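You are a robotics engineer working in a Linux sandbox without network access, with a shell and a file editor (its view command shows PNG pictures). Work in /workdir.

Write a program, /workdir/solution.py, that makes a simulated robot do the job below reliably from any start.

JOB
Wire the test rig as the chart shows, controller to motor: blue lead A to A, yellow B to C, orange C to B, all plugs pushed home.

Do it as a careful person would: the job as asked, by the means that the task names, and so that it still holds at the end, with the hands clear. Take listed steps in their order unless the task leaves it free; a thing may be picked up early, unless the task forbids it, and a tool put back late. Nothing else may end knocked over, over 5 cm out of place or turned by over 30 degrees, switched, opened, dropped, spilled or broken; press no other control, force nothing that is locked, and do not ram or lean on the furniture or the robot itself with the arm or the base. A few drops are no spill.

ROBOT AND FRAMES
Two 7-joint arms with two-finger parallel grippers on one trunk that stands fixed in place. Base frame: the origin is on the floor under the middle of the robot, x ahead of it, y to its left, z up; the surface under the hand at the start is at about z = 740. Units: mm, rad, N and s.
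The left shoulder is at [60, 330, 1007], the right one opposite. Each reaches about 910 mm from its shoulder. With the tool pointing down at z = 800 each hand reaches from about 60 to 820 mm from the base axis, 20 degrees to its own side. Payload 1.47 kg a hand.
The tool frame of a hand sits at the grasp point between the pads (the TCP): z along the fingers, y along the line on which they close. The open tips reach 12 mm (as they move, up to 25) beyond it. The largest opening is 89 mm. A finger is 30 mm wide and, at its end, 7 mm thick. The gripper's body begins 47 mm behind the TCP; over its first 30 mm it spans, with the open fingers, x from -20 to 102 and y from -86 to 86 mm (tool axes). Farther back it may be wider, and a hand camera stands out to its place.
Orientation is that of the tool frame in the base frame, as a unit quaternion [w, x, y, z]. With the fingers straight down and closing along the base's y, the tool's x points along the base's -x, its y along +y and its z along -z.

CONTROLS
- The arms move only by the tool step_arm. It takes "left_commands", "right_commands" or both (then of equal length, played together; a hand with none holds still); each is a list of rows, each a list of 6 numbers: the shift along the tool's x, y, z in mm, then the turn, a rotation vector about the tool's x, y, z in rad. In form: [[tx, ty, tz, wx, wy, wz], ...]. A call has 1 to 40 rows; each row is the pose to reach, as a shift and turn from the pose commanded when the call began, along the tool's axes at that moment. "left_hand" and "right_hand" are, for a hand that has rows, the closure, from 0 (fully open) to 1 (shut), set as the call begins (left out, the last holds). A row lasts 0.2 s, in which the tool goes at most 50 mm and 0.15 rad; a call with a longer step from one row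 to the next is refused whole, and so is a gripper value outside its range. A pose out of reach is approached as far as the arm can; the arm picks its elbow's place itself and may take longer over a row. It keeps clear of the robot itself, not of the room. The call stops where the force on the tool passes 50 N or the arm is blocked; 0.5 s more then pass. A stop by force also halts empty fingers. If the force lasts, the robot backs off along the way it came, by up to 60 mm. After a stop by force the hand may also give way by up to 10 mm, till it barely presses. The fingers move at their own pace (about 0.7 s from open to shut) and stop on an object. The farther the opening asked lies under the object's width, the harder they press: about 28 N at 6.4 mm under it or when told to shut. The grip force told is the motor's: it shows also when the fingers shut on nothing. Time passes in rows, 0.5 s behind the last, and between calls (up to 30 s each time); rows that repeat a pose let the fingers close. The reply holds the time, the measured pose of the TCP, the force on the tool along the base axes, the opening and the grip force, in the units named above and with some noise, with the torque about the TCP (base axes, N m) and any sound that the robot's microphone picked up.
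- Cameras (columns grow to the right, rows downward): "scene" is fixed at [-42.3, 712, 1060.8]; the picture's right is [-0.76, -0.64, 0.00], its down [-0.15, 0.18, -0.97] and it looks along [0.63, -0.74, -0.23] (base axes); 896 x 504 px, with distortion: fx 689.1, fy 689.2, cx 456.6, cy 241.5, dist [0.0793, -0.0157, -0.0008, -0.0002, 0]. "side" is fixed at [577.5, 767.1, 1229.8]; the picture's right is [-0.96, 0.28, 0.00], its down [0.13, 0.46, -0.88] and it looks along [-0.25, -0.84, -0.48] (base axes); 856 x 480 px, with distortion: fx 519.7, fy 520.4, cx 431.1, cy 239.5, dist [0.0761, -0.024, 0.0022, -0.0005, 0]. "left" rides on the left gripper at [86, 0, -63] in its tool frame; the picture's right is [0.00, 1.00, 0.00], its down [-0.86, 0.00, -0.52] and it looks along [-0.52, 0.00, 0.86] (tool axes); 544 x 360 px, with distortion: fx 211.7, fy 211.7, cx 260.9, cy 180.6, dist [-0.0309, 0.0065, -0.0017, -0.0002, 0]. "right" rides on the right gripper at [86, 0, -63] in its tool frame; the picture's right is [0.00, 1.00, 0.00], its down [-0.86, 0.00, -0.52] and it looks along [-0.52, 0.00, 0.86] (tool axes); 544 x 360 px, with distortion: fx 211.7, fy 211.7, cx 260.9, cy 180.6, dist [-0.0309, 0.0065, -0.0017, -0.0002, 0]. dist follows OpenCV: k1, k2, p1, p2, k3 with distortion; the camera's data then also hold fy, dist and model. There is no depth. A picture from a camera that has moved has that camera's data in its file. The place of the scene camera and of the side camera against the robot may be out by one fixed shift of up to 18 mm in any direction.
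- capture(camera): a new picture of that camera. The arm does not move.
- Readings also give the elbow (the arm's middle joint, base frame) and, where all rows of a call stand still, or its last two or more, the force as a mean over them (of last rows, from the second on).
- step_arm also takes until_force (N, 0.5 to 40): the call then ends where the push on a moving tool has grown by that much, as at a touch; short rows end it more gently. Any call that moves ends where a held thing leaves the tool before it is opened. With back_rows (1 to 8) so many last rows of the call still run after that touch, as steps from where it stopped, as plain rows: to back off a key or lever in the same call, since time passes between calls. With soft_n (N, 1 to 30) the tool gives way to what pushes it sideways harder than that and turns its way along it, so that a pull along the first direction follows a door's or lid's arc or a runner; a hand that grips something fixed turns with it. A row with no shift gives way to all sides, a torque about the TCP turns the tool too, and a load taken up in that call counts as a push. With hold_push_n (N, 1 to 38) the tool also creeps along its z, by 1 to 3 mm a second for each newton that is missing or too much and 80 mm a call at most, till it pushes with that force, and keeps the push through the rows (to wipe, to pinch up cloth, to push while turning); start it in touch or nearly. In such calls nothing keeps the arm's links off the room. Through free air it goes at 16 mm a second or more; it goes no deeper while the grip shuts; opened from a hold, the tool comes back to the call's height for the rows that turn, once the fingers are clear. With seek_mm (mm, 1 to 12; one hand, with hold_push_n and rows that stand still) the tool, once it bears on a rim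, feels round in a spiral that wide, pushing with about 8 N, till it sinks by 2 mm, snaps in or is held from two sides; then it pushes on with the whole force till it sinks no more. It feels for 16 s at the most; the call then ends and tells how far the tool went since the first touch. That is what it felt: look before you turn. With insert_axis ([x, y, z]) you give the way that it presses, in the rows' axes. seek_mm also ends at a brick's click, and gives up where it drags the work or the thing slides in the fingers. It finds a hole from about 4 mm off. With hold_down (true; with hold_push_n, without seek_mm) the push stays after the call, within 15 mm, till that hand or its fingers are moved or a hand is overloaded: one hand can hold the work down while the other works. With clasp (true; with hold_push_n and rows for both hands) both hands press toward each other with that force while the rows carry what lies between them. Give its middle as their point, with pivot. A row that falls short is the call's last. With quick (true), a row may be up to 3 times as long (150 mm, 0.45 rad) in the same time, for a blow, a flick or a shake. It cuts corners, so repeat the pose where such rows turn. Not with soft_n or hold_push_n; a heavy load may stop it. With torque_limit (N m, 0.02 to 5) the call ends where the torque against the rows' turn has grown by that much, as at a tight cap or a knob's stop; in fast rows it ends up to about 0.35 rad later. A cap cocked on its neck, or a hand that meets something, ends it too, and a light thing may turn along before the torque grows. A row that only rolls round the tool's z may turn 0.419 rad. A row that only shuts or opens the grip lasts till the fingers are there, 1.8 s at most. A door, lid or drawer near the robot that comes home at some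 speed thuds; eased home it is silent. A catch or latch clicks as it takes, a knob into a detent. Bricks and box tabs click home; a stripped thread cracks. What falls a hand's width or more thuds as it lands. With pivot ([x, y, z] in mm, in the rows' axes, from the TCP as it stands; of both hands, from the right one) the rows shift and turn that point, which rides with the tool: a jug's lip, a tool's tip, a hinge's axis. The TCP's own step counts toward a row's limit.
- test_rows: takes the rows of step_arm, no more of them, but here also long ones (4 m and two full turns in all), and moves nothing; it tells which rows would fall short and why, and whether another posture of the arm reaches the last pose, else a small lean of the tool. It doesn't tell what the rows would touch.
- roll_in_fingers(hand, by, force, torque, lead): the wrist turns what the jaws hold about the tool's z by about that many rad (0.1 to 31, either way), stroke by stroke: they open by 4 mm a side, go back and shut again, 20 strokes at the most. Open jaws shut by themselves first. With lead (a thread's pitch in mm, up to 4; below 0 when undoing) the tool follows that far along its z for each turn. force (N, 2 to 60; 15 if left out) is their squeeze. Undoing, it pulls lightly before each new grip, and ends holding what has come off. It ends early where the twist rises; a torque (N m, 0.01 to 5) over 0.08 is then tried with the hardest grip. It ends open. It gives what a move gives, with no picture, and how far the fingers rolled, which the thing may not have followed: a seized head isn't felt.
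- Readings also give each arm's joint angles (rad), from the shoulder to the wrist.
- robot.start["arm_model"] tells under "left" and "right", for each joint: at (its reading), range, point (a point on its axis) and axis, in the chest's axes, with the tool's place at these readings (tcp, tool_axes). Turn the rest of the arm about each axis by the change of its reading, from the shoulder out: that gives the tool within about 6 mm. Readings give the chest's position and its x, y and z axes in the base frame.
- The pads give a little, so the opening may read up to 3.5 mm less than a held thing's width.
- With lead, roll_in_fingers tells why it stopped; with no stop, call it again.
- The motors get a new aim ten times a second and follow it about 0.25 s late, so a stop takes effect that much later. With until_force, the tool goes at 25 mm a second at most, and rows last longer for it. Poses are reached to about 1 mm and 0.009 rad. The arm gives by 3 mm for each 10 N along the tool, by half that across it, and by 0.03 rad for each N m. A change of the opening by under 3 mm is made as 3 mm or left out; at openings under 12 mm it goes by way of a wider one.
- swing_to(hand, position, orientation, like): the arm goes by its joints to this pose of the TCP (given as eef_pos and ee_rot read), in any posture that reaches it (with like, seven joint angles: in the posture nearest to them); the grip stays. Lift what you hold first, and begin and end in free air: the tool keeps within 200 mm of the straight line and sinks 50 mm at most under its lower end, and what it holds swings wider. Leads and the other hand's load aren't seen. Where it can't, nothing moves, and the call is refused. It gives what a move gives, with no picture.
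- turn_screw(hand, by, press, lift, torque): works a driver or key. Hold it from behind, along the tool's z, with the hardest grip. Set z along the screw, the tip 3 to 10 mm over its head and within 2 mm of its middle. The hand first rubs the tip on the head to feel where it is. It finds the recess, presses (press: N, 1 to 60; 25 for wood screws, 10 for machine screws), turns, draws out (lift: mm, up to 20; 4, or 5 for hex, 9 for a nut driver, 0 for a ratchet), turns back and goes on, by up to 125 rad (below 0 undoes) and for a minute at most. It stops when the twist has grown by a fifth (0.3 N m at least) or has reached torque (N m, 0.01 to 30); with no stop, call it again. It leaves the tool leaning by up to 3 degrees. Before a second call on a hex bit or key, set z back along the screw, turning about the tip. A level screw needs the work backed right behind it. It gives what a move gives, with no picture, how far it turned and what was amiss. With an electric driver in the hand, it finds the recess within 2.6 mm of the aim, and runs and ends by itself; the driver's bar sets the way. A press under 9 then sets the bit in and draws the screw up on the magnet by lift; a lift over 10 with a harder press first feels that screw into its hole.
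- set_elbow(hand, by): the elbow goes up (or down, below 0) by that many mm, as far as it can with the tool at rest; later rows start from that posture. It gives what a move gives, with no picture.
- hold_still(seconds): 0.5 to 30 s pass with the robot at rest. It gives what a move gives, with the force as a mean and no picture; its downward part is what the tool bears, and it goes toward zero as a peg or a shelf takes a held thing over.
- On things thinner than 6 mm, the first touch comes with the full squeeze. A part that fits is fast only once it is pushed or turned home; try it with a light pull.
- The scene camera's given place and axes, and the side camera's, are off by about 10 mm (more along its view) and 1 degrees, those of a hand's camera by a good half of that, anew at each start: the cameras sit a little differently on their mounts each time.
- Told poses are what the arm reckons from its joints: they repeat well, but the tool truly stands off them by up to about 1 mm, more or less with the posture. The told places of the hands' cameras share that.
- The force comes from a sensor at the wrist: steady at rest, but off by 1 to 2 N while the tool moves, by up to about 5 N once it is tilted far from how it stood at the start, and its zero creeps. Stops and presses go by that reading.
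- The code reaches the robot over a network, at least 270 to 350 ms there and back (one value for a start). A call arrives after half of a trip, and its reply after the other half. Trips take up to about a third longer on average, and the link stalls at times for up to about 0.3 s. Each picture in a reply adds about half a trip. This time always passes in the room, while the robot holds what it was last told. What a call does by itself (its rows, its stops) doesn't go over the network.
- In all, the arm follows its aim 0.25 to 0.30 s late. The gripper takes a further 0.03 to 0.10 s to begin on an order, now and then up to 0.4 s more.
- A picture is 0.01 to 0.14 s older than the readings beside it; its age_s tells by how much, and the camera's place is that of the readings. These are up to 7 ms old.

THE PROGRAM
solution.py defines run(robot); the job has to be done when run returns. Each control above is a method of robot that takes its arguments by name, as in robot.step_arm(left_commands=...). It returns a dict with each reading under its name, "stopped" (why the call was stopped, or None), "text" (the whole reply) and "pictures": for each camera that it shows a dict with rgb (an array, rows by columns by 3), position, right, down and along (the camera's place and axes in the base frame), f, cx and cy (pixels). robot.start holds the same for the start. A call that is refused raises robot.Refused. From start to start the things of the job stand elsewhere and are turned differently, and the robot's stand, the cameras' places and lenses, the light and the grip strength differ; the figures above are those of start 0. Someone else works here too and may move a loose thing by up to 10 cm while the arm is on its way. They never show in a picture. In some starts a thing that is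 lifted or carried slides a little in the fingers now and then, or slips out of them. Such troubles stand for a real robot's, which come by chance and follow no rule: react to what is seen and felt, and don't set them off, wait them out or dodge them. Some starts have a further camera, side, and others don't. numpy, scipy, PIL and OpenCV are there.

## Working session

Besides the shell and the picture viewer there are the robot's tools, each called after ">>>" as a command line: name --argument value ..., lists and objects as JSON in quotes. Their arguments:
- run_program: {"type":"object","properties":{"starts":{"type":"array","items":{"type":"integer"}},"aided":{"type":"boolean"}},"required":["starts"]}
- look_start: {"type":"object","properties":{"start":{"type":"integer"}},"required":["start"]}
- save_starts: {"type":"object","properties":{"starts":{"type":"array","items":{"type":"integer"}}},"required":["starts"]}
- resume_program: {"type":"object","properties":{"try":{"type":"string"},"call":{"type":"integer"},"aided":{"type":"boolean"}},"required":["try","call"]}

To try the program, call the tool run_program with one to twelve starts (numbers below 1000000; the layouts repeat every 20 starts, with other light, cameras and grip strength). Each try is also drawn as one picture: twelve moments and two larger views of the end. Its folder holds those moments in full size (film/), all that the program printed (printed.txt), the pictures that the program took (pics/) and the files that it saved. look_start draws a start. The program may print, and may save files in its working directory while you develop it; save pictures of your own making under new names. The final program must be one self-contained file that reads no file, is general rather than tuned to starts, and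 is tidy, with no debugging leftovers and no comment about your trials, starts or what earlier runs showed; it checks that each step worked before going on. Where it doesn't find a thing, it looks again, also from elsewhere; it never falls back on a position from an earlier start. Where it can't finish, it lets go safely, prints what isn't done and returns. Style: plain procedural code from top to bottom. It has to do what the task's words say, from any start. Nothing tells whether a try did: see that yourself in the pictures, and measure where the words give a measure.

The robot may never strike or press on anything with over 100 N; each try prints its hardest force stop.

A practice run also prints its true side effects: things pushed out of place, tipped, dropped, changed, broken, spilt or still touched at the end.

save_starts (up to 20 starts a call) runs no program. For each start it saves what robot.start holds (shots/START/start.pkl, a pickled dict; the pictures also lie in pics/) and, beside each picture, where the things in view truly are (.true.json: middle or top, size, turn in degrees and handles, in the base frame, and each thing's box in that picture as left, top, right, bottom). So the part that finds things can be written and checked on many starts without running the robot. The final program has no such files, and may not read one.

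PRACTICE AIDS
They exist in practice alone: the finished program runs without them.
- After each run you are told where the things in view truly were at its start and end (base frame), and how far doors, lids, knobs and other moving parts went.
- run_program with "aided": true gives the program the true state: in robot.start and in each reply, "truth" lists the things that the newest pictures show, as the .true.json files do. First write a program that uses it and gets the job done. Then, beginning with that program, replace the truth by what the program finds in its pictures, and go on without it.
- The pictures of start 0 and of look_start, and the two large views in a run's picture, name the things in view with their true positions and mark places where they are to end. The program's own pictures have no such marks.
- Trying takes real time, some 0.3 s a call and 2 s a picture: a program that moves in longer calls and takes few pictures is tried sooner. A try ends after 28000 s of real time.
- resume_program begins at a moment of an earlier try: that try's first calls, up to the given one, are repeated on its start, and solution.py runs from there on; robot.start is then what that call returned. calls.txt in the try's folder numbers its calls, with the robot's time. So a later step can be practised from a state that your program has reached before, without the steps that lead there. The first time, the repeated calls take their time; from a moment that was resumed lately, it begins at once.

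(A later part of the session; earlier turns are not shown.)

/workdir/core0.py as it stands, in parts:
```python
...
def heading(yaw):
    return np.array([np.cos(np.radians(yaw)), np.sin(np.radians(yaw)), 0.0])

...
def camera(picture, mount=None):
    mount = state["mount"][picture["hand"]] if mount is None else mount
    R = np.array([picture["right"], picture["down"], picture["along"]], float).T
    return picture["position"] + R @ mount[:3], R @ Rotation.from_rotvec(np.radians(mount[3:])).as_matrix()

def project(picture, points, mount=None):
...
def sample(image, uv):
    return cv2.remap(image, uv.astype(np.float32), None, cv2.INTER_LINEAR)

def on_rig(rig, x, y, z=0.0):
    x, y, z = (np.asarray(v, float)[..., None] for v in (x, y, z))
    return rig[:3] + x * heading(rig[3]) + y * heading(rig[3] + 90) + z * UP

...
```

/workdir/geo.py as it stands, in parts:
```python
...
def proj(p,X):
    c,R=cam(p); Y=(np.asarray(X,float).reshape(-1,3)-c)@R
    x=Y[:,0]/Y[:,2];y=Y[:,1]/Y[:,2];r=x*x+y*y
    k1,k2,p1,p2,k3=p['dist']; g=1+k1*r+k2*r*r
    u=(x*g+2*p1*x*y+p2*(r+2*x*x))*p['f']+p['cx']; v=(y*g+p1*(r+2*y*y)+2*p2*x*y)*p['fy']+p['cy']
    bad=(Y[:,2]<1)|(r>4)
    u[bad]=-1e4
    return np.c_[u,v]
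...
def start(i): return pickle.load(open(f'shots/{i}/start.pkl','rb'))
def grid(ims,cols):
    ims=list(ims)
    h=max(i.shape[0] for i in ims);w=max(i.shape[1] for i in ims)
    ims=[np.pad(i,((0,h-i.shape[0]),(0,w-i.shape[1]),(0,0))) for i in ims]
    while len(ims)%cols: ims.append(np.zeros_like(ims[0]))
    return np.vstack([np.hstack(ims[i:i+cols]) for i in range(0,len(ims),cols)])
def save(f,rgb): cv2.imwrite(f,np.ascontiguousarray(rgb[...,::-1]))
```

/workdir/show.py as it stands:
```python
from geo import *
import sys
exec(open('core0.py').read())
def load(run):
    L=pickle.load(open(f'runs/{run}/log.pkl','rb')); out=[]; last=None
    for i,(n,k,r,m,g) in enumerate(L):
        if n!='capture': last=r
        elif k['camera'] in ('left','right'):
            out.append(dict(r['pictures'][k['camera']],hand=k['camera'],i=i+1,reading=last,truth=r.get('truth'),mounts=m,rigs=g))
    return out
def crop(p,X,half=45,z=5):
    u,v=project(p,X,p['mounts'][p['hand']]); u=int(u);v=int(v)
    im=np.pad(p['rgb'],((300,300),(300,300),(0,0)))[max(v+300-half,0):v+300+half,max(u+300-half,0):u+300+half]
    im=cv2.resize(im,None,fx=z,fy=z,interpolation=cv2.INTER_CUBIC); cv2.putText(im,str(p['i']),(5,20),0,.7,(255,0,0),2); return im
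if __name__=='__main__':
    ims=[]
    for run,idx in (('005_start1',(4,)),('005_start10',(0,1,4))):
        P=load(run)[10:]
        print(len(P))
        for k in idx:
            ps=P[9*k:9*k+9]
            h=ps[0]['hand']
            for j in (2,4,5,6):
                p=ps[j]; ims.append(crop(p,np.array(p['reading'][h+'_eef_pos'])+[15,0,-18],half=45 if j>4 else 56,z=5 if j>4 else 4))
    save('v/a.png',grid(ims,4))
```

View /workdir/v/a.png

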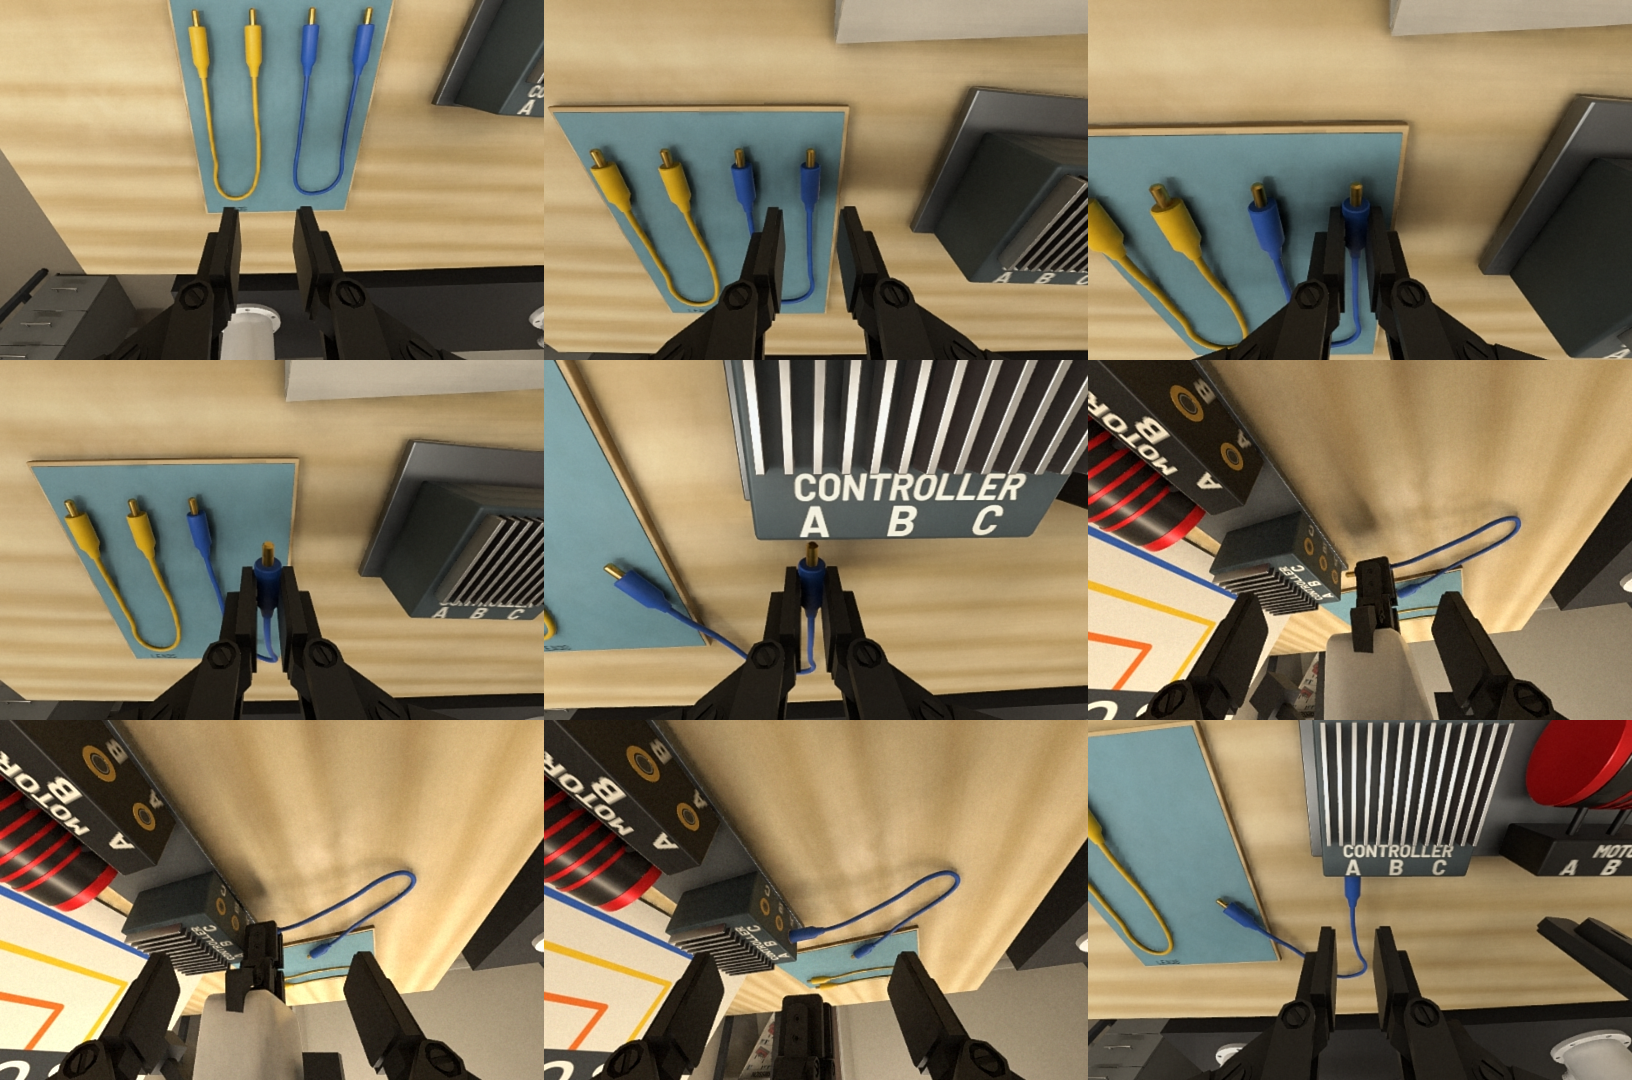

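View /workdir/v/b.png

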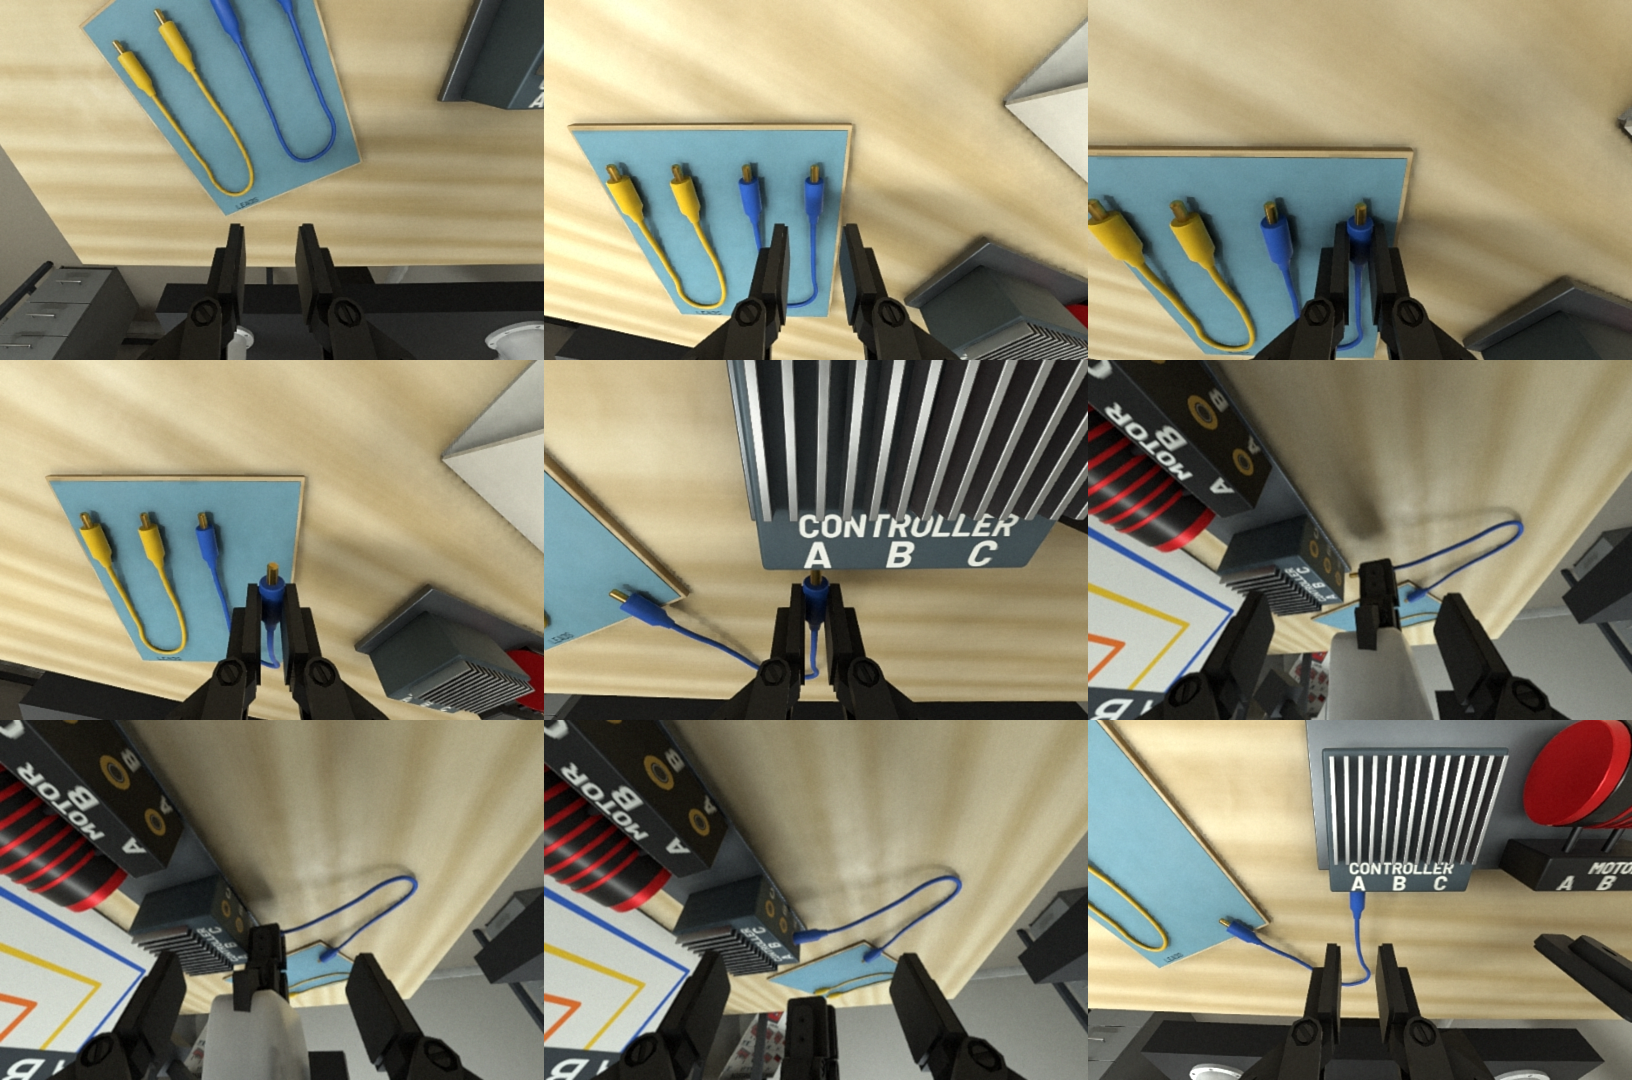

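```bash
cd /workdir && for s in 0 1 10; do echo == $s; grep -E "free|inhand|push |LOST|touch" runs/005_start$s/printed.txt | grep -v watched | cut -c1-150; done
```

```text
== 0
blue controller A free [524. 220. 753.] 1.0 90 in rig 42.99637095372169 222.88226114161384
blue controller A free [524. 220. 753.] 1.0 90 in rig 42.99637095372169 222.88226114161384
     touch [-6.9 -0.4 18.9] True
     gripped t 65.8 inhand [ 6.93  0.49 19.89] yaw 0.4 tilt 90 gap 12.0 27.8
     lifted t 68.1 inhand [ 7.94 -0.   19.98] yaw 0.4 tilt 90 gap 12.0 27.9
     before t 74.4 inhand [ 7.42  0.1  19.5 ] yaw -0.4 tilt 90 gap 12.0 27.6
     push 14 x -23.4 y -0.1 z 19.6 [-0.6, -0.2, 0.1] False
     push 21 x -20.7 y -0.1 z 19.0 [3.2, -1.0, -2.3] False
     push 28 x -17.7 y -0.4 z 18.9 [-0.1, 0.0, 0.3] True
     pushed t 91.4 inhand [ 6.57 -0.5  19.04] yaw 0.5 tilt 91 gap 12.0 27.8
blue motor A free [421. 217. 753.] 37.0 90 in rig -59.627437743038584 213.58958184171593
blue motor A free [421. 217. 753.] 37.0 90 in rig -59.627437743038584 213.58958184171593
     touch [-5.  -4.2 18.8] True
     gripped t 119.2 inhand [ 6.71 -0.14 20.1 ] yaw 0.2 tilt 90 gap 12.5 27.7
     lifted t 121.5 inhand [ 6.31  0.56 19.7 ] yaw 0.2 tilt 90 gap 12.0 28.0
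     before t 129.2 inhand [ 7.01  0.1  19.7 ] yaw 0.4 tilt 91 gap 12.0 28.2
     push 14 x -22.2 y 0.1 z 18.9 [-0.2, -0.2, -3.0] False
     push 21 x -17.7 y 0.2 z 19.1 [-1.3, 0.6, -0.7] True
     pushed t 143.3 inhand [ 7.2   0.21 19.3 ] yaw -0.1 tilt 90 gap 12.0 28.3
yellow controller B free [523. 310. 753.] 1.0 90 in rig 36.4948792325318 312.65269394328465
yellow controller B free [523. 310. 753.] 1.0 90 in rig 36.4948792325318 312.65269394328465
     touch [-6.7  0.3 18.7] True
     gripped t 173.9 inhand [ 6.55  0.64 19.81] yaw -0.3 tilt 90 gap 12.0 27.9
     lifted t 176.1 inhand [ 6.71 -0.35 18.9 ] yaw -0.3 tilt 92 gap 12.0 27.9
     before t 183.4 inhand [ 7.16 -0.14 19.21] yaw 0.3 tilt 92 gap 12.0 28.3
     push 14 x -22.4 y 0.0 z 18.8 [0.1, -0.4, -3.1] False
     push 21 x -19.2 y -0.0 z 18.8 [4.3, -1.5, -5.8] True
     pushed t 196.9 inhand [ 6.49 -0.23 19.04] yaw 0.6 tilt 90 gap 12.0 28.0
yellow motor C free [391. 218. 753.] 54.0 90 in rig -89.6324466478963 212.7532561758363
yellow motor C free [391. 218. 753.] 54.0 90 in rig -89.6324466478963 212.7532561758363
     touch [-4.  -5.6 18.7] True
     gripped t 225.6 inhand [ 9.24 -0.32 19.76] yaw -0.1 tilt 90 gap 12.7 27.5
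     lifted t 227.9 inhand [ 8.98 -0.51 19.96] yaw -0.1 tilt 90 gap 12.7 27.4
     before t 236.5 inhand [ 9.32  0.02 19.  ] yaw -0.4 tilt 90 gap 12.7 27.4
     push 14 x -22.1 y 0.4 z 19.4 [2.5, -1.5, -2.2] False
     push 21 x -19.9 y 0.0 z 19.2 [-0.9, 0.2, -0.7] True
     pushed t 250.7 inhand [ 8.8   0.2  19.38] yaw 0.7 tilt 90 gap 12.7 27.6
orange motor B free [ 503. -322.  753.] 9.0 90 in rig 53.20036902053145 -318.099718294684
orange motor B free [ 503. -322.  753.] 9.0 90 in rig 53.20036902053145 -318.099718294684
     touch [-7.4 -2.  19.3] True
     gripped t 281.4 inhand [ 7.66  0.19 20.1 ] yaw 0.1 tilt 90 gap 12.0 27.4
     lifted t 283.8 inhand [ 8.29  0.7  20.3 ] yaw 0.1 tilt 90 gap 12.0 27.7
     before t 291.2 inhand [ 7.94 -0.59 20.22] yaw -0.2 tilt 90 gap 12.0 27.5
     push 14 x -24.4 y 0.9 z 20.4 [1.2, 0.7, -0.2] False
     push 21 x -20.9 y 0.9 z 19.9 [-1.1, 2.1, -0.1] True
     pushed t 305.3 inhand [ 7.79 -0.4  19.82] yaw -0.1 tilt 90 gap 12.0 28.4
orange controller C free [ 369. -206.  746.] -60.0 90 in rig -87.76250262794754 -210.66848998273352
orange controller C free [ 369. -206.  746.] -60.0 90 in rig -87.76250262794754 -210.66848998273352
     touch [-2.7  6.7 19.1] True
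     gripped t 334.3 inhand [ 6.94 -0.2  20.17] yaw 0.2 tilt 90 gap 12.7 28.0
     lifted t 336.9 inhand [ 6.88  0.09 19.69] yaw 0.3 tilt 90 gap 12.7 28.1
     before t 345.0 inhand [ 7.29 -0.34 19.6 ] yaw -0.6 tilt 90 gap 12.7 28.0
     push 14 x -24.6 y 1.3 z 19.5 [-1.2, 0.7, -0.5] False
     push 21 x -20.1 y 0.9 z 19.7 [-0.9, 0.4, -0.3] True
     pushed t 358.8 inhand [ 6.82 -0.5  19.62] yaw -0.6 tilt 90 gap 12.7 27.8
== 1
blue controller A free [521. 309. 753.] -18.0 90 in rig 37.90109251214605 213.05244453755202
blue controller A free [521. 309. 753.] -18.0 90 in rig 37.90109251214605 213.05244453755202
     touch [-6.5  1.9 19.1] True
     gripped t 64.3 inhand [ 7.11  0.22 19.95] yaw -0.1 tilt 90 gap 12.1 28.1
     lifted t 66.4 inhand [ 7.02 -0.06 20.15] yaw -0.1 tilt 90 gap 12.1 27.5
     before t 72.8 inhand [ 7.04  0.19 20.43] yaw 0.2 tilt 90 gap 12.1 27.5
     push 14 x -20.0 y 0.5 z 19.9 [-3.1, 1.6, 1.5] True
     pushed t 83.4 inhand [ 7.34 -0.51 20.04] yaw 0.6 tilt 90 gap 12.1 27.9
blue motor A free [416. 322. 754.] 41.0 93 in rig -67.67008489661073 220.03288152450367
blue motor A free [416. 322. 754.] 41.0 93 in rig -67.67008489661073 220.03288152450367
     touch [-5.5 -4.7 17.9] True
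     gripped t 111.0 inhand [ 6.8  -0.62 19.21] yaw -1.0 tilt 93 gap 12.8 27.7
     lifted t 113.2 inhand [ 6.28  0.13 19.91] yaw -1.0 tilt 93 gap 12.8 28.4
     before t 121.1 inhand [ 6.5  -0.9  19.89] yaw -0.4 tilt 93 gap 12.8 27.8
     push 14 x -25.0 y 0.3 z 19.8 [-0.6, 0.2, 0.8] False
     push 21 x -19.7 y 0.1 z 19.5 [-2.2, 1.5, 0.7] True
     pushed t 134.4 inhand [ 6.34 -0.43 19.65] yaw 0.6 tilt 89 gap 12.1 28.1
yellow controller B free [549. 394. 753.] -18.0 90 in rig 60.999572922800205 299.51318824658233
yellow controller B free [549. 394. 753.] -18.0 90 in rig 60.999572922800205 299.51318824658233
     touch [-6.5  1.4 19.1] True
     gripped t 164.7 inhand [ 6.14  0.52 20.38] yaw -0.2 tilt 90 gap 12.1 28.0
     lifted t 166.9 inhand [ 6.01 -0.25 20.8 ] yaw -0.2 tilt 90 gap 12.1 27.8
     before t 174.3 inhand [ 6.22 -0.55 20.39] yaw 0.2 tilt 90 gap 12.1 27.9
     push 14 x -22.4 y 0.3 z 20.3 [0.5, -0.1, 0.3] False
     push 21 x -19.2 y 0.3 z 19.7 [-0.5, 0.0, -0.1] True
     pushed t 187.5 inhand [ 6.23 -0.51 19.85] yaw 0.4 tilt 91 gap 12.1 28.2
yellow motor C free [398. 305. 748.] 49.0 95 in rig -84.66953079368687 202.03235822121104
yellow motor C free [398. 305. 748.] 49.0 95 in rig -84.66953079368687 202.03235822121104
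     touch [-4.4 -5.4 17.2] True
     gripped t 215.1 inhand [ 6.98 -0.11 18.19] yaw -1.7 tilt 95 gap 12.8 28.2
     lifted t 217.5 inhand [ 6.45 -0.57 18.69] yaw -0.7 tilt 95 gap 12.8 27.7
     before t 225.8 inhand [ 7.09 -0.38 17.9 ] yaw -0.9 tilt 95 gap 12.3 27.6
     push 14 x -24.6 y 0.2 z 17.5 [-1.7, -0.3, -0.1] False
     push 21 x -21.4 y 0.1 z 17.5 [3.8, -1.3, -2.4] False
     push 28 x -19.3 y -0.0 z 18.0 [0.8, -0.4, -1.2] True
     pushed t 242.6 inhand [ 6.34 -0.42 18.08] yaw 0.4 tilt 91 gap 12.1 28.2
orange motor B free [ 505. -249.  753.] -5.0 90 in rig 54.79964142908175 -346.55737366639545
orange motor B free [ 505. -249.  753.] -5.0 90 in rig 54.79964142908175 -346.55737366639545
     touch [-7.   0.7 18.9] True
     gripped t 273.4 inhand [ 6.98  0.21 19.88] yaw 0.0 tilt 90 gap 12.1 27.7
     lifted t 275.6 inhand [ 7.23 -0.32 19.99] yaw 0.0 tilt 90 gap 12.1 27.9
     before t 283.2 inhand [ 6.97 -0.57 19.14] yaw -0.3 tilt 90 gap 12.1 27.5
     push 14 x -30.3 y 0.9 z 19.4 [-1.3, 0.5, -0.5] False
     push 21 x -29.9 y 0.6 z 20.3 [-2.3, 0.8, -0.6] False
     push 28 x -29.4 y 1.7 z 19.3 [-2.6, -0.1, 0.8] False
     push 35 x -9.7 y -0.8 z 14.6 [-16.5, -4.7, 0.9] False
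     push 40 x 4.3 y -2.5 z 15.5 [-17.3, -8.2, 3.4] False
     pushed t 307.2 inhand [ 4.32 -0.04 18.11] yaw -0.4 tilt 97 gap 12.1 27.6
orange controller C free [ 368. -108.  746.] -67.0 90 in rig -90.28163241552994 -213.8870153355882
orange controller C free [ 368. -108.  746.] -67.0 90 in rig -90.28163241552994 -213.8870153355882
     touch [-2.4  7.  18.9] True
     gripped t 335.9 inhand [ 7.62 -0.42 19.71] yaw 0.3 tilt 90 gap 12.3 27.8
     lifted t 338.4 inhand [ 6.92 -0.06 19.31] yaw 0.3 tilt 90 gap 12.3 28.2
     before t 346.6 inhand [ 7.67 -0.27 19.17] yaw -0.4 tilt 90 gap 12.3 28.4
     push 14 x -21.2 y 0.2 z 20.7 [-2.0, -0.2, 0.7] False
     push 21 x -20.8 y 1.6 z 21.3 [-0.6, 0.2, 0.5] False
     push 28 x -14.0 y 5.2 z 21.3 [-15.2, -1.2, 5.5] False
     push 35 x -4.0 y 7.5 z 22.0 [-21.2, -0.6, 6.9] False
     push 40 x 7.3 y 6.7 z 20.4 [-13.8, 3.4, 2.2] False
     pushed t 369.3 inhand [ 6.63 -0.76 18.99] yaw 0.5 tilt 91 gap 12.1 27.8
== 10
blue controller A free [651. 238. 753.] 27.0 90 in rig 89.4519184249299 292.0161193612554
blue controller A free [651. 238. 753.] 27.0 90 in rig 89.4519184249299 292.0161193612554
     touch [-6.2 -3.3 19.3] True
     gripped t 59.8 inhand [ 6.98 -0.25 20.3 ] yaw -0.1 tilt 90 gap 12.0 28.0
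     lifted t 61.8 inhand [ 6.58 -0.34 20.4 ] yaw -0.1 tilt 90 gap 12.0 28.3
     before t 68.5 inhand [ 6.82 -0.28 19.76] yaw -0.0 tilt 90 gap 12.0 28.1
     push 14 x -22.9 y 0.2 z 20.0 [-0.1, -0.3, -0.1] False
     push 21 x -18.1 y -0.1 z 19.8 [0.1, -0.6, -0.6] True
     pushed t 81.2 inhand [ 7.13 -0.24 19.96] yaw -0.3 tilt 90 gap 12.0 27.5
blue motor A free [493. 166. 753.] 49.0 90 in rig -70.19484171034985 223.74524725382994
blue motor A free [493. 166. 753.] 49.0 90 in rig -70.19484171034985 223.74524725382994
     touch [-5.  -5.3 19.2] True
     gripped t 106.9 inhand [ 8.11 -0.48 20.3 ] yaw -0.3 tilt 90 gap 12.4 28.2
     lifted t 108.9 inhand [ 7.71  0.13 19.9 ] yaw -0.3 tilt 90 gap 12.4 27.5
     before t 116.4 inhand [ 7.82 -0.46 18.  ] yaw 2.2 tilt 104 gap 12.4 27.7
     push 14 x -29.4 y -1.0 z 16.8 [-1.3, 0.5, -0.3] False
     push 21 x -28.3 y -3.6 z 16.2 [0.1, 0.1, -0.1] False
     push 28 x -16.8 y -7.2 z 8.3 [-17.3, 1.0, -2.8] False
     push 35 x 2.6 y -9.2 z 11.2 [-14.1, -2.6, -1.6] False
     push 40 x 2.8 y -9.2 z 11.1 [-13.7, -2.7, -1.8] False
     pushed t 137.6 inhand [ 2.07 -0.03 14.23] yaw -0.1 tilt 136 gap 12.0 27.7
yellow controller B free [611. 318. 753.] 27.0 90 in rig 51.341061294009094 372.93312974069624
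yellow controller B free [611. 318. 753.] 27.0 90 in rig 51.341061294009094 372.93312974069624
     touch [-5.2 -3.5 19.4] True
     gripped t 166.9 inhand [ 6.52  0.12 20.22] yaw 0.1 tilt 90 gap 12.0 27.8
     lifted t 169.0 inhand [ 6.48 -0.02 20.32] yaw 0.1 tilt 90 gap 12.0 27.6
     before t 176.2 inhand [ 6.56  0.24 19.81] yaw -0.4 tilt 90 gap 12.0 28.2
     push 14 x -34.1 y -1.6 z 19.4 [-2.2, -1.1, 0.3] False
     push 21 x -24.4 y -3.3 z 20.6 [-0.5, 0.1, 0.9] False
     push 28 x -12.6 y -7.0 z 20.4 [-16.7, 1.4, 6.7] False
     push 35 x 0.7 y -4.8 z 18.1 [-15.9, 2.4, 3.4] False
     push 40 x 3.5 y -4.2 z 18.1 [-14.8, 2.0, 2.1] True
     pushed t 196.3 inhand [ 5.47  0.11 19.1 ] yaw 0.6 tilt 92 gap 12.0 27.8
yellow motor C free [466. 142. 746.] 70.0 90 in rig -97.75083575958512 200.38572688292953
yellow motor C free [466. 142. 746.] 70.0 90 in rig -97.75083575958512 200.38572688292953
     touch [-1.6 -7.  19.4] True
     gripped t 223.1 inhand [ 7.01 -0.51 20.25] yaw 0.2 tilt 90 gap 12.0 28.1
     lifted t 225.3 inhand [ 7.11 -0.98 20.16] yaw 0.1 tilt 90 gap 12.0 27.7
     before t 233.9 inhand [ 7.72 -0.54 20.  ] yaw -0.4 tilt 90 gap 12.0 28.0
     push 14 x -9.9 y -1.0 z 19.9 [0.5, 0.2, 0.2] False
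     push 21 x -6.9 y -0.5 z 19.6 [0.4, 0.2, 0.1] False
     push 28 x -2.4 y 0.1 z 20.0 [0.3, 0.1, 0.3] False
     push 35 x -0.1 y -0.4 z 19.8 [-1.8, 0.9, 0.0] False
     push 40 x -0.2 y -1.1 z 19.3 [-6.7, 1.8, 1.1] False
     pushed t 250.7 inhand [ 7.52  0.13 20.46] yaw -0.1 tilt 90 gap 12.0 27.7
orange motor B free [ 608. -355.  753.] 34.0 90 in rig 31.26343042111622 -299.2993826179925
orange motor B free [ 608. -355.  753.] 34.0 90 in rig 31.26343042111622 -299.2993826179925
     touch [-5.1 -4.1 18.8] True
     gripped t 280.1 inhand [ 5.75  0.28 19.72] yaw 0.0 tilt 90 gap 12.0 27.9
     lifted t 282.2 inhand [ 5.91  0.39 20.02] yaw 0.1 tilt 90 gap 12.0 28.1
     before t 288.8 inhand [ 6.64  0.05 21.89] yaw -0.3 tilt 109 gap 12.0 28.2
     push 14 x -9.8 y 0.3 z 21.9 [-0.1, 0.3, 0.3] False
     push 21 x -6.6 y -0.0 z 21.7 [-0.3, 0.1, 0.1] False
     push 28 x -2.7 y 0.6 z 22.0 [-0.4, 0.3, 0.3] False
     push 35 x -1.7 y 0.1 z 21.2 [-4.5, -0.4, 0.8] False
     push 40 x -1.5 y 0.4 z 20.8 [-14.1, -2.5, 4.7] False
     pushed t 306.1 inhand [ 6.42 -0.24 21.74] yaw -0.3 tilt 108 gap 12.0 28.1
orange controller C free [ 576. -132.  751.] 1.0 96 in rig 4.616786496659139 -75.59655213173512
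orange controller C free [ 576. -132.  751.] 1.0 96 in rig 4.616786496659139 -75.59655213173512
     touch [-6.5  0.  14. ] True
     gripped t 331.5 inhand [ 6.64  0.34 14.63] yaw 0.1 tilt 96 gap 12.0 28.3
     lifted t 333.7 inhand [ 6.54 -0.13 15.43] yaw 0.1 tilt 96 gap 12.0 27.6
     before t 337.9 inhand [ 6.66  0.08 14.57] yaw -0.3 tilt 95 gap 12.0 28.1
     push 14 x -22.2 y 0.9 z 15.4 [0.0, 0.0, 0.5] False
     push 21 x -13.4 y 0.4 z 15.0 [-14.6, -5.0, 6.9] False
     push 28 x -6.1 y 2.4 z 15.0 [-19.4, -4.6, 8.1] False
     push 35 x -0.3 y 4.1 z 14.8 [-19.2, -1.4, 7.4] False
     push 40 x 2.3 y 4.5 z 15.1 [-19.2, -1.1, 6.3] False
     pushed t 356.9 inhand [ 6.59  0.38 14.97] yaw 0.1 tilt 94 gap 12.0 28.1
```

```bash
cd /workdir && cat > t1.py <<'E'
from show import *
ims=[]
for run in ('005_start0','005_start1','005_start10'):
    P=load(run)[10:]
    for k in range(6):
        p=P[9*k+4]; h=p['hand']
        c=crop(p,np.array(p['reading'][h+'_eef_pos'])+[10,0,-20],half=50,z=4)
        ims.append(c[:,70:330])
save('v/a.png',grid(ims,6))
E
python t1.py
```

```text
(no output)
```

View /workdir/v/a.png

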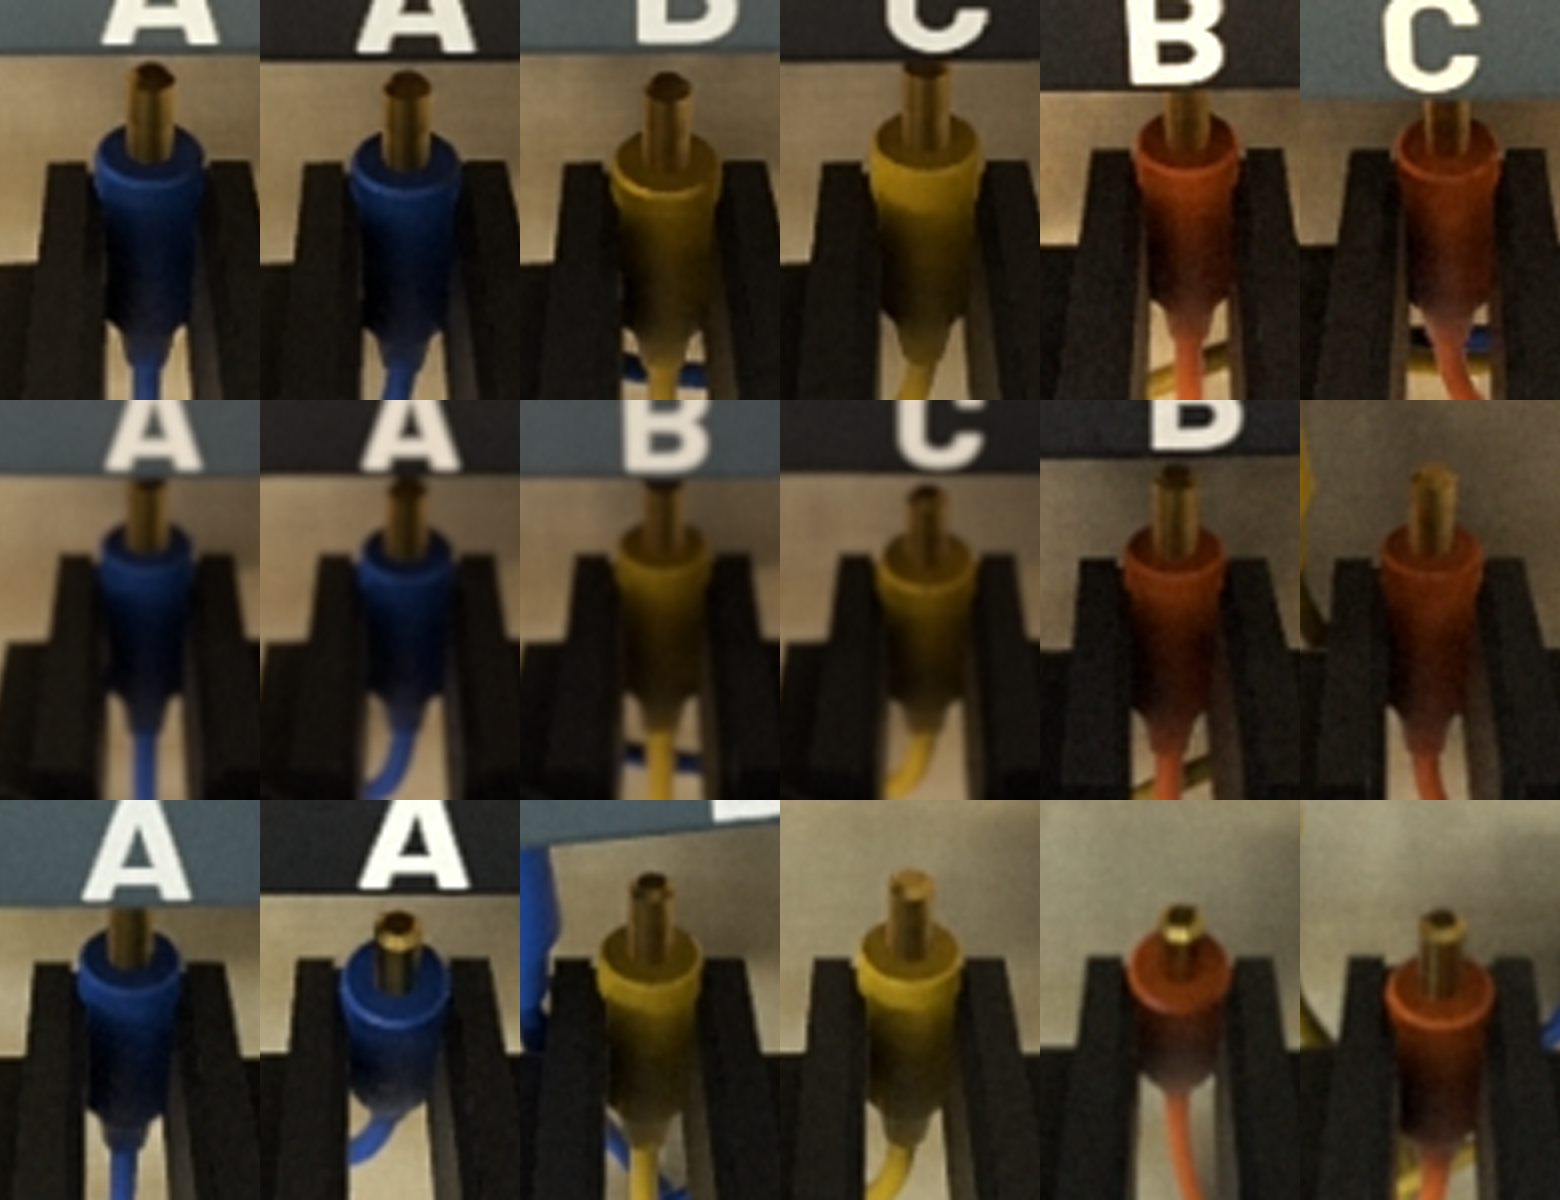

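```bash
cd /workdir && cat > t2.py <<'E'
from geo import *
ims=[]
for i in range(20):
    s=start(i)
    for h in ('left','right'):
        p=s['pictures'][h]
        rgb=cv2.GaussianBlur(p['rgb'].astype(np.float32),(0,0),0.6)
        hsv=cv2.cvtColor(rgb/255,cv2.COLOR_RGB2HSV)
        tr=json.load(open(glob.glob(f'shots/{i}/pics/*{h}.true.json')[0]))
        tr=tr if isinstance(tr,list) else tr.get('things',tr)
        line=f'{i:2d} {h:5s}'
        for col,h0 in (('blue',222),('yellow',46),('orange',18)):
            vals=[]
            for t in tr:
                if t['name']==col+' bullet plug':
                    u,v=proj(p,t['centre'])[0]
                    if 8<u<536 and 8<v<352:
                        w=hsv[int(v)-8:int(v)+9,int(u)-8:int(u)+9].reshape(-1,3)
                        w=w[(np.abs(w[:,0]-h0)<14)&(w[:,2]>0.15)]
                        if len(w)>40: vals.append(np.median(w[np.argsort(-w[:,1])[:50]],0))
            if vals: line+=f' {col} '+str(np.mean(vals,0))
        w=hsv.reshape(-1,3); ww=w[(w[:,0]>25)&(w[:,0]<60)&(w[:,2]>0.3)&(w[:,1]>0.1)]
        line+=' wood h %.0f s %.2f %.2f'%(np.median(ww[:,0]),*np.percentile(ww[:,1],[50,97]))
        print(line)
E
python t2.py
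```

```text
 0 left  blue [219.91   0.61   0.59] yellow [44.57  0.76  0.79] orange [20.38  0.83  0.62] wood h 38 s 0.36 0.46
 0 right blue [218.24   0.65   0.4 ] yellow [42.97  0.84  0.67] orange [19.73  0.79  0.84] wood h 37 s 0.41 0.51
 1 left  blue [220.14   0.59   0.53] yellow [42.58  0.67  0.72] orange [18.54  0.76  0.71] wood h 36 s 0.35 0.45
 1 right blue [220.69   0.63   0.43] yellow [43.86  0.74  0.67] orange [19.24  0.73  0.73] wood h 37 s 0.34 0.45
 2 left  blue [220.06   0.62   0.55] yellow [44.2   0.75  0.81] wood h 38 s 0.34 0.44
 2 right blue [221.4    0.66   0.34] yellow [40.5   0.88  0.57] orange [18.53  0.79  0.72] wood h 32 s 0.44 0.53
 3 left  blue [220.41   0.65   0.58] yellow [46.23  0.71  0.74] orange [19.71  0.76  0.66] wood h 41 s 0.29 0.40
 3 right blue [220.1    0.71   0.37] yellow [45.42  0.81  0.53] orange [19.17  0.74  0.71] wood h 39 s 0.34 0.44
 4 left  blue [220.52   0.62   0.48] yellow [43.6   0.66  0.63] orange [18.28  0.73  0.57] wood h 36 s 0.32 0.42
 4 right blue [220.45   0.71   0.36] yellow [45.76  0.75  0.54] orange [19.11  0.72  0.68] wood h 40 s 0.31 0.40
 5 left  blue [219.93   0.65   0.66] yellow [46.68  0.72  0.83] orange [21.13  0.8   0.78] wood h 39 s 0.30 0.41
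 5 right blue [220.94   0.72   0.5 ] orange [21.1   0.78  0.96] wood h 39 s 0.28 0.37
 6 left  blue [221.34   0.66   0.52] yellow [44.29  0.75  0.7 ] wood h 36 s 0.32 0.43
 6 right blue [221.21   0.62   0.53] yellow [44.7   0.71  0.72] orange [18.99  0.75  0.71] wood h 38 s 0.31 0.42
 7 left  blue [221.2    0.58   0.55] yellow [41.88  0.71  0.81] wood h 35 s 0.36 0.46
 7 right blue [219.36   0.57   0.52] yellow [43.43  0.55  0.72] orange [18.04  0.69  0.63] wood h 37 s 0.32 0.44
 8 left  blue [220.78   0.53   0.58] yellow [39.87  0.72  0.89] orange [18.74  0.79  0.87] wood h 33 s 0.42 0.51
 8 right blue [218.4    0.69   0.31] yellow [43.97  0.86  0.54] orange [20.58  0.83  0.71] wood h 39 s 0.42 0.51
 9 left  blue [220.97   0.66   0.55] yellow [44.72  0.71  0.72] orange [19.92  0.78  0.66] wood h 38 s 0.29 0.39
 9 right blue [218.67   0.76   0.3 ] orange [21.28  0.73  0.62] wood h 49 s 0.24 0.33
10 left  blue [218.28   0.64   0.72] yellow [48.49  0.66  0.94] wood h 44 s 0.27 0.37
10 right blue [219.64   0.69   0.61] yellow [49.16  0.73  0.73] orange [20.2   0.65  0.78] wood h 47 s 0.25 0.35
11 left  blue [220.89   0.56   0.59] yellow [40.93  0.71  0.88] orange [18.46  0.77  0.77] wood h 33 s 0.37 0.48
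11 right blue [220.83   0.67   0.45] yellow [43.89  0.81  0.66] orange [19.22  0.74  0.8 ] wood h 37 s 0.36 0.46
12 left  blue [220.58   0.65   0.48] yellow [43.69  0.73  0.67] orange [20.33  0.8   0.56] wood h 38 s 0.34 0.43
12 right blue [220.99   0.68   0.37] yellow [44.27  0.76  0.54] orange [19.3   0.75  0.67] wood h 38 s 0.35 0.44
13 left  blue [220.02   0.67   0.53] yellow [45.67  0.76  0.7 ] wood h 43 s 0.30 0.40
13 right blue [221.1    0.73   0.42] yellow [46.17  0.79  0.54] orange [18.97  0.75  0.67] wood h 39 s 0.30 0.39
14 left  blue [220.14   0.65   0.47] yellow [44.53  0.74  0.69] orange [20.23  0.79  0.69] wood h 39 s 0.34 0.43
14 right blue [220.61   0.69   0.35] yellow [45.76  0.79  0.45] orange [20.79  0.77  0.63] wood h 42 s 0.33 0.42
15 left  blue [220.68   0.68   0.54] yellow [46.15  0.75  0.67] wood h 41 s 0.30 0.40
15 right blue [221.07   0.69   0.37] yellow [43.03  0.81  0.58] orange [19.21  0.77  0.72] wood h 35 s 0.36 0.47
16 left  blue [220.3    0.64   0.66] yellow [43.92  0.77  0.91] wood h 37 s 0.34 0.44
16 right blue [219.24   0.75   0.32] yellow [46.45  0.82  0.45] orange [19.91  0.76  0.66] wood h 41 s 0.34 0.43
17 left  blue [219.4    0.62   0.72] yellow [46.    0.75  0.94] wood h 38 s 0.31 0.43
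17 right blue [221.53   0.62   0.43] yellow [42.73  0.79  0.63] orange [18.99  0.76  0.82] wood h 35 s 0.38 0.47
18 left  blue [222.74   0.68   0.44] yellow [41.94  0.79  0.63] wood h 32 s 0.35 0.44
18 right blue [221.25   0.65   0.34] yellow [41.69  0.8   0.55] orange [18.49  0.77  0.66] wood h 34 s 0.40 0.49
19 left  blue [220.78   0.67   0.6 ] yellow [44.86  0.71  0.76] orange [19.91  0.77  0.69] wood h 39 s 0.30 0.39
19 right blue [220.41   0.72   0.43] yellow [48.63  0.72  0.59] orange [19.79  0.7   0.71] wood h 45 s 0.27 0.35
```

```bash
cd /workdir && cat > t3.py <<'E'
from show import *
P=load('005_start0')
ims=[]
for idx in (10+4,10+9+4,10+36+4):
    p=P[idx]; h=p['hand']; rig=p['rigs'][h]; print(rig,p['mounts'][h])
    s=1 if idx==14 else -1
    xs,ys=np.mgrid[30:-5:-0.07,s*72+48:s*72-48:-0.07]
    im=sample(p['rgb'],project(p,on_rig(rig,xs,ys,20),p['mounts'][h]))
    for x in range(-5,30,5): cv2.line(im,(0,int((30-x)/.07)),(25,int((30-x)/.07)),(255,0,0),1)
    for y in (-28,0,28): cv2.line(im,(int((48-y)/.07),0),(int((48-y)/.07),500),(255,0,0),1)
    ims.append(im)
save('v/a.png',grid(ims,1))
E
python t3.py
```

```text
[467.46   0.16 776.29  -3.51] [-3.14  2.87  6.51  0.04  0.36  0.45]
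[467.46   0.16 776.29  -3.51] [-3.14  2.87  6.51  0.04  0.36  0.45]
[469.71  -1.2  775.98  -3.57] [ 0.85 -2.14  0.07 -0.67 -0.27  0.46]
```

View /workdir/v/a.png

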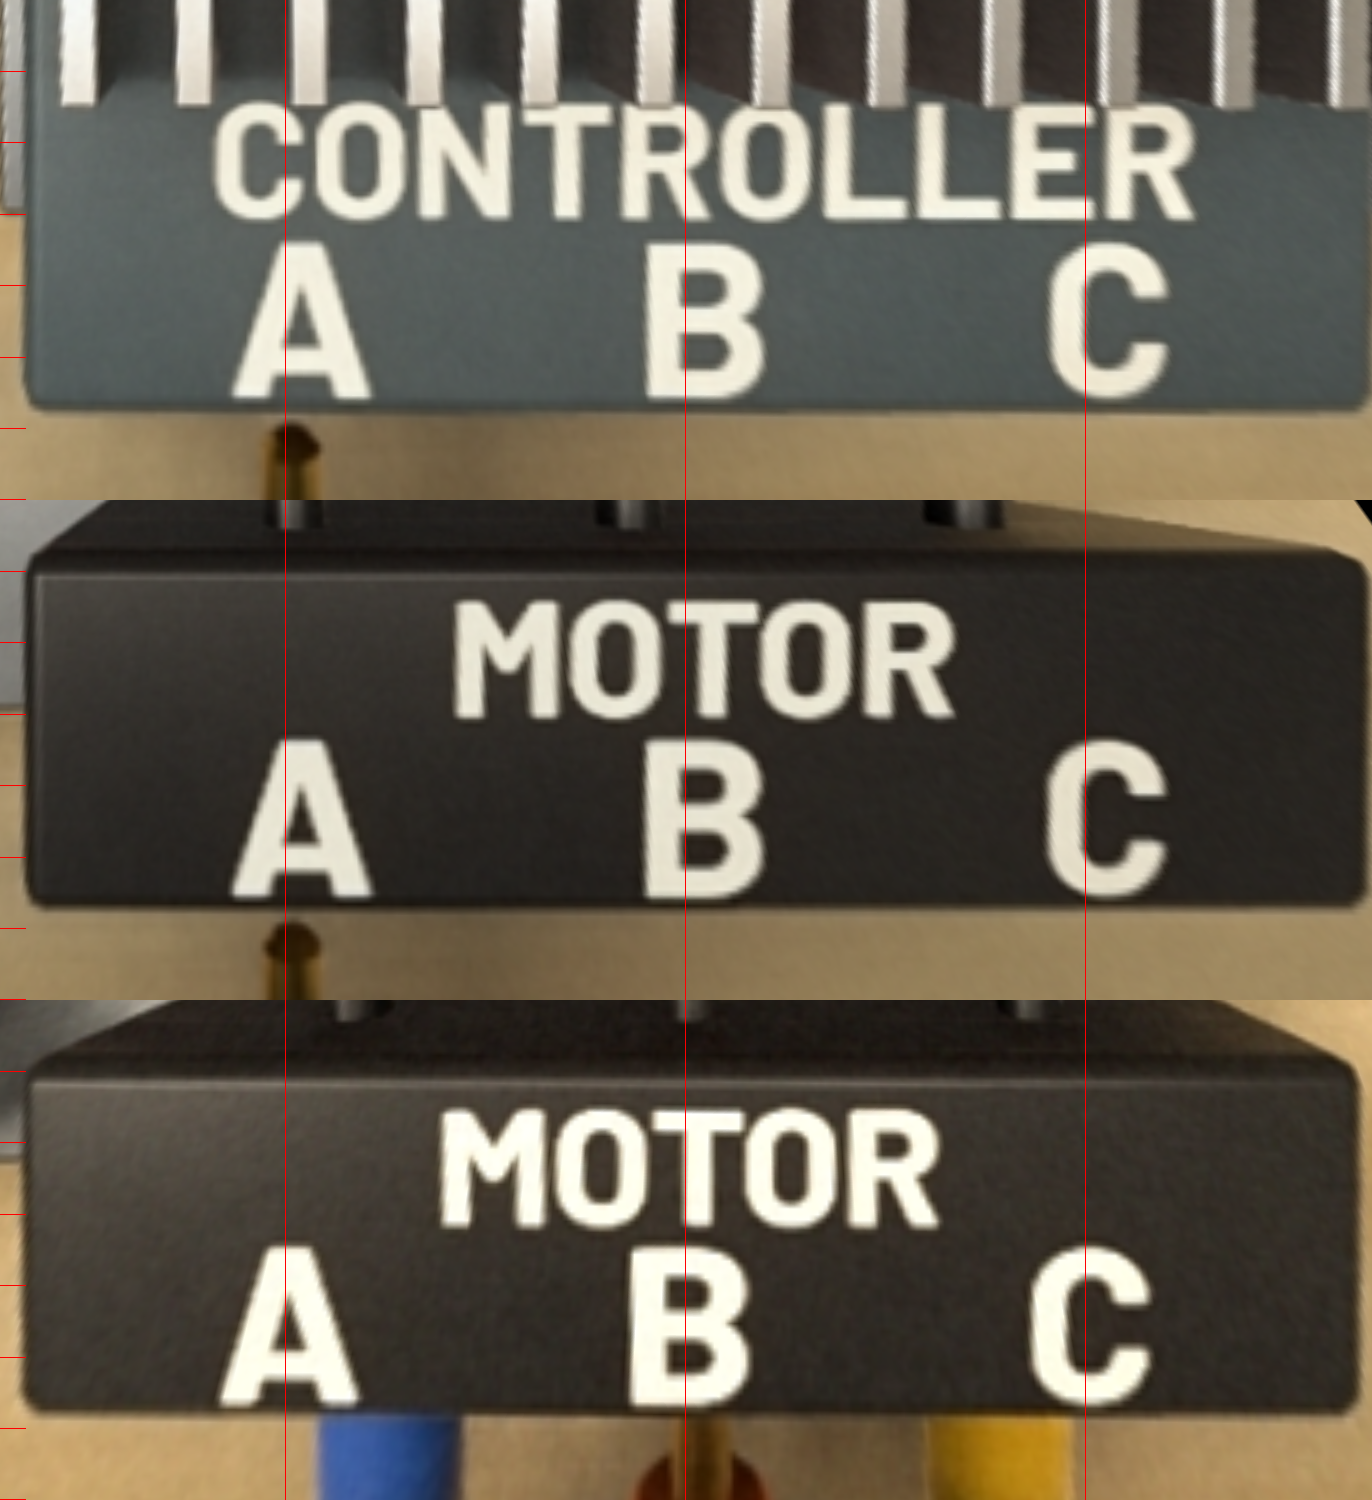

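```bash
cd /workdir && cat > t3.py <<'E'
from show import *
ims=[]
for run,idx in (('005_start0',10),('005_start0',10+2),('005_start0',10+4),('005_start10',10+18+4),('005_start0',10+36+4)):
    p=load(run)[idx]; h=p['hand']; m=p['mounts'][h]
    c,R=camera(p,m)
    for t in p['truth']:
        if 'bullet' in t['name'] and t['centre'][2]<760 and len(ims)<12:
            X=np.array(t['centre']); a=heading(t['yaw']+90); v=X-c; d=np.linalg.norm(v); v/=d
            b=np.cross(a,v); b/=np.linalg.norm(b)
            uv=project(p,X,m)
            if d>200 or not (20<uv[0]<520 and 20<uv[1]<340): continue
            tt,ss=np.mgrid[-12:12:.1,-40:32:.1]
            im=sample(p['rgb'],project(p,X+ss[...,None]*a+tt[...,None]*b,m))
            for s in (-23,-13,12,24): cv2.line(im,(int((s+40)*10),0),(int((s+40)*10),50),(255,0,0),1)
            for q in (-6,6): cv2.line(im,(0,int((q+12)*10)),(100,int((q+12)*10)),(255,0,0),1)
            cv2.putText(im,'%.0f mm phi %.0f'%(d,np.degrees(np.arccos(-v@a))),(5,20),0,.6,(255,0,0),2)
            ims.append(im)
save('v/a.png',grid(ims,2))
E
python t3.py
```

```text
(no output)
```

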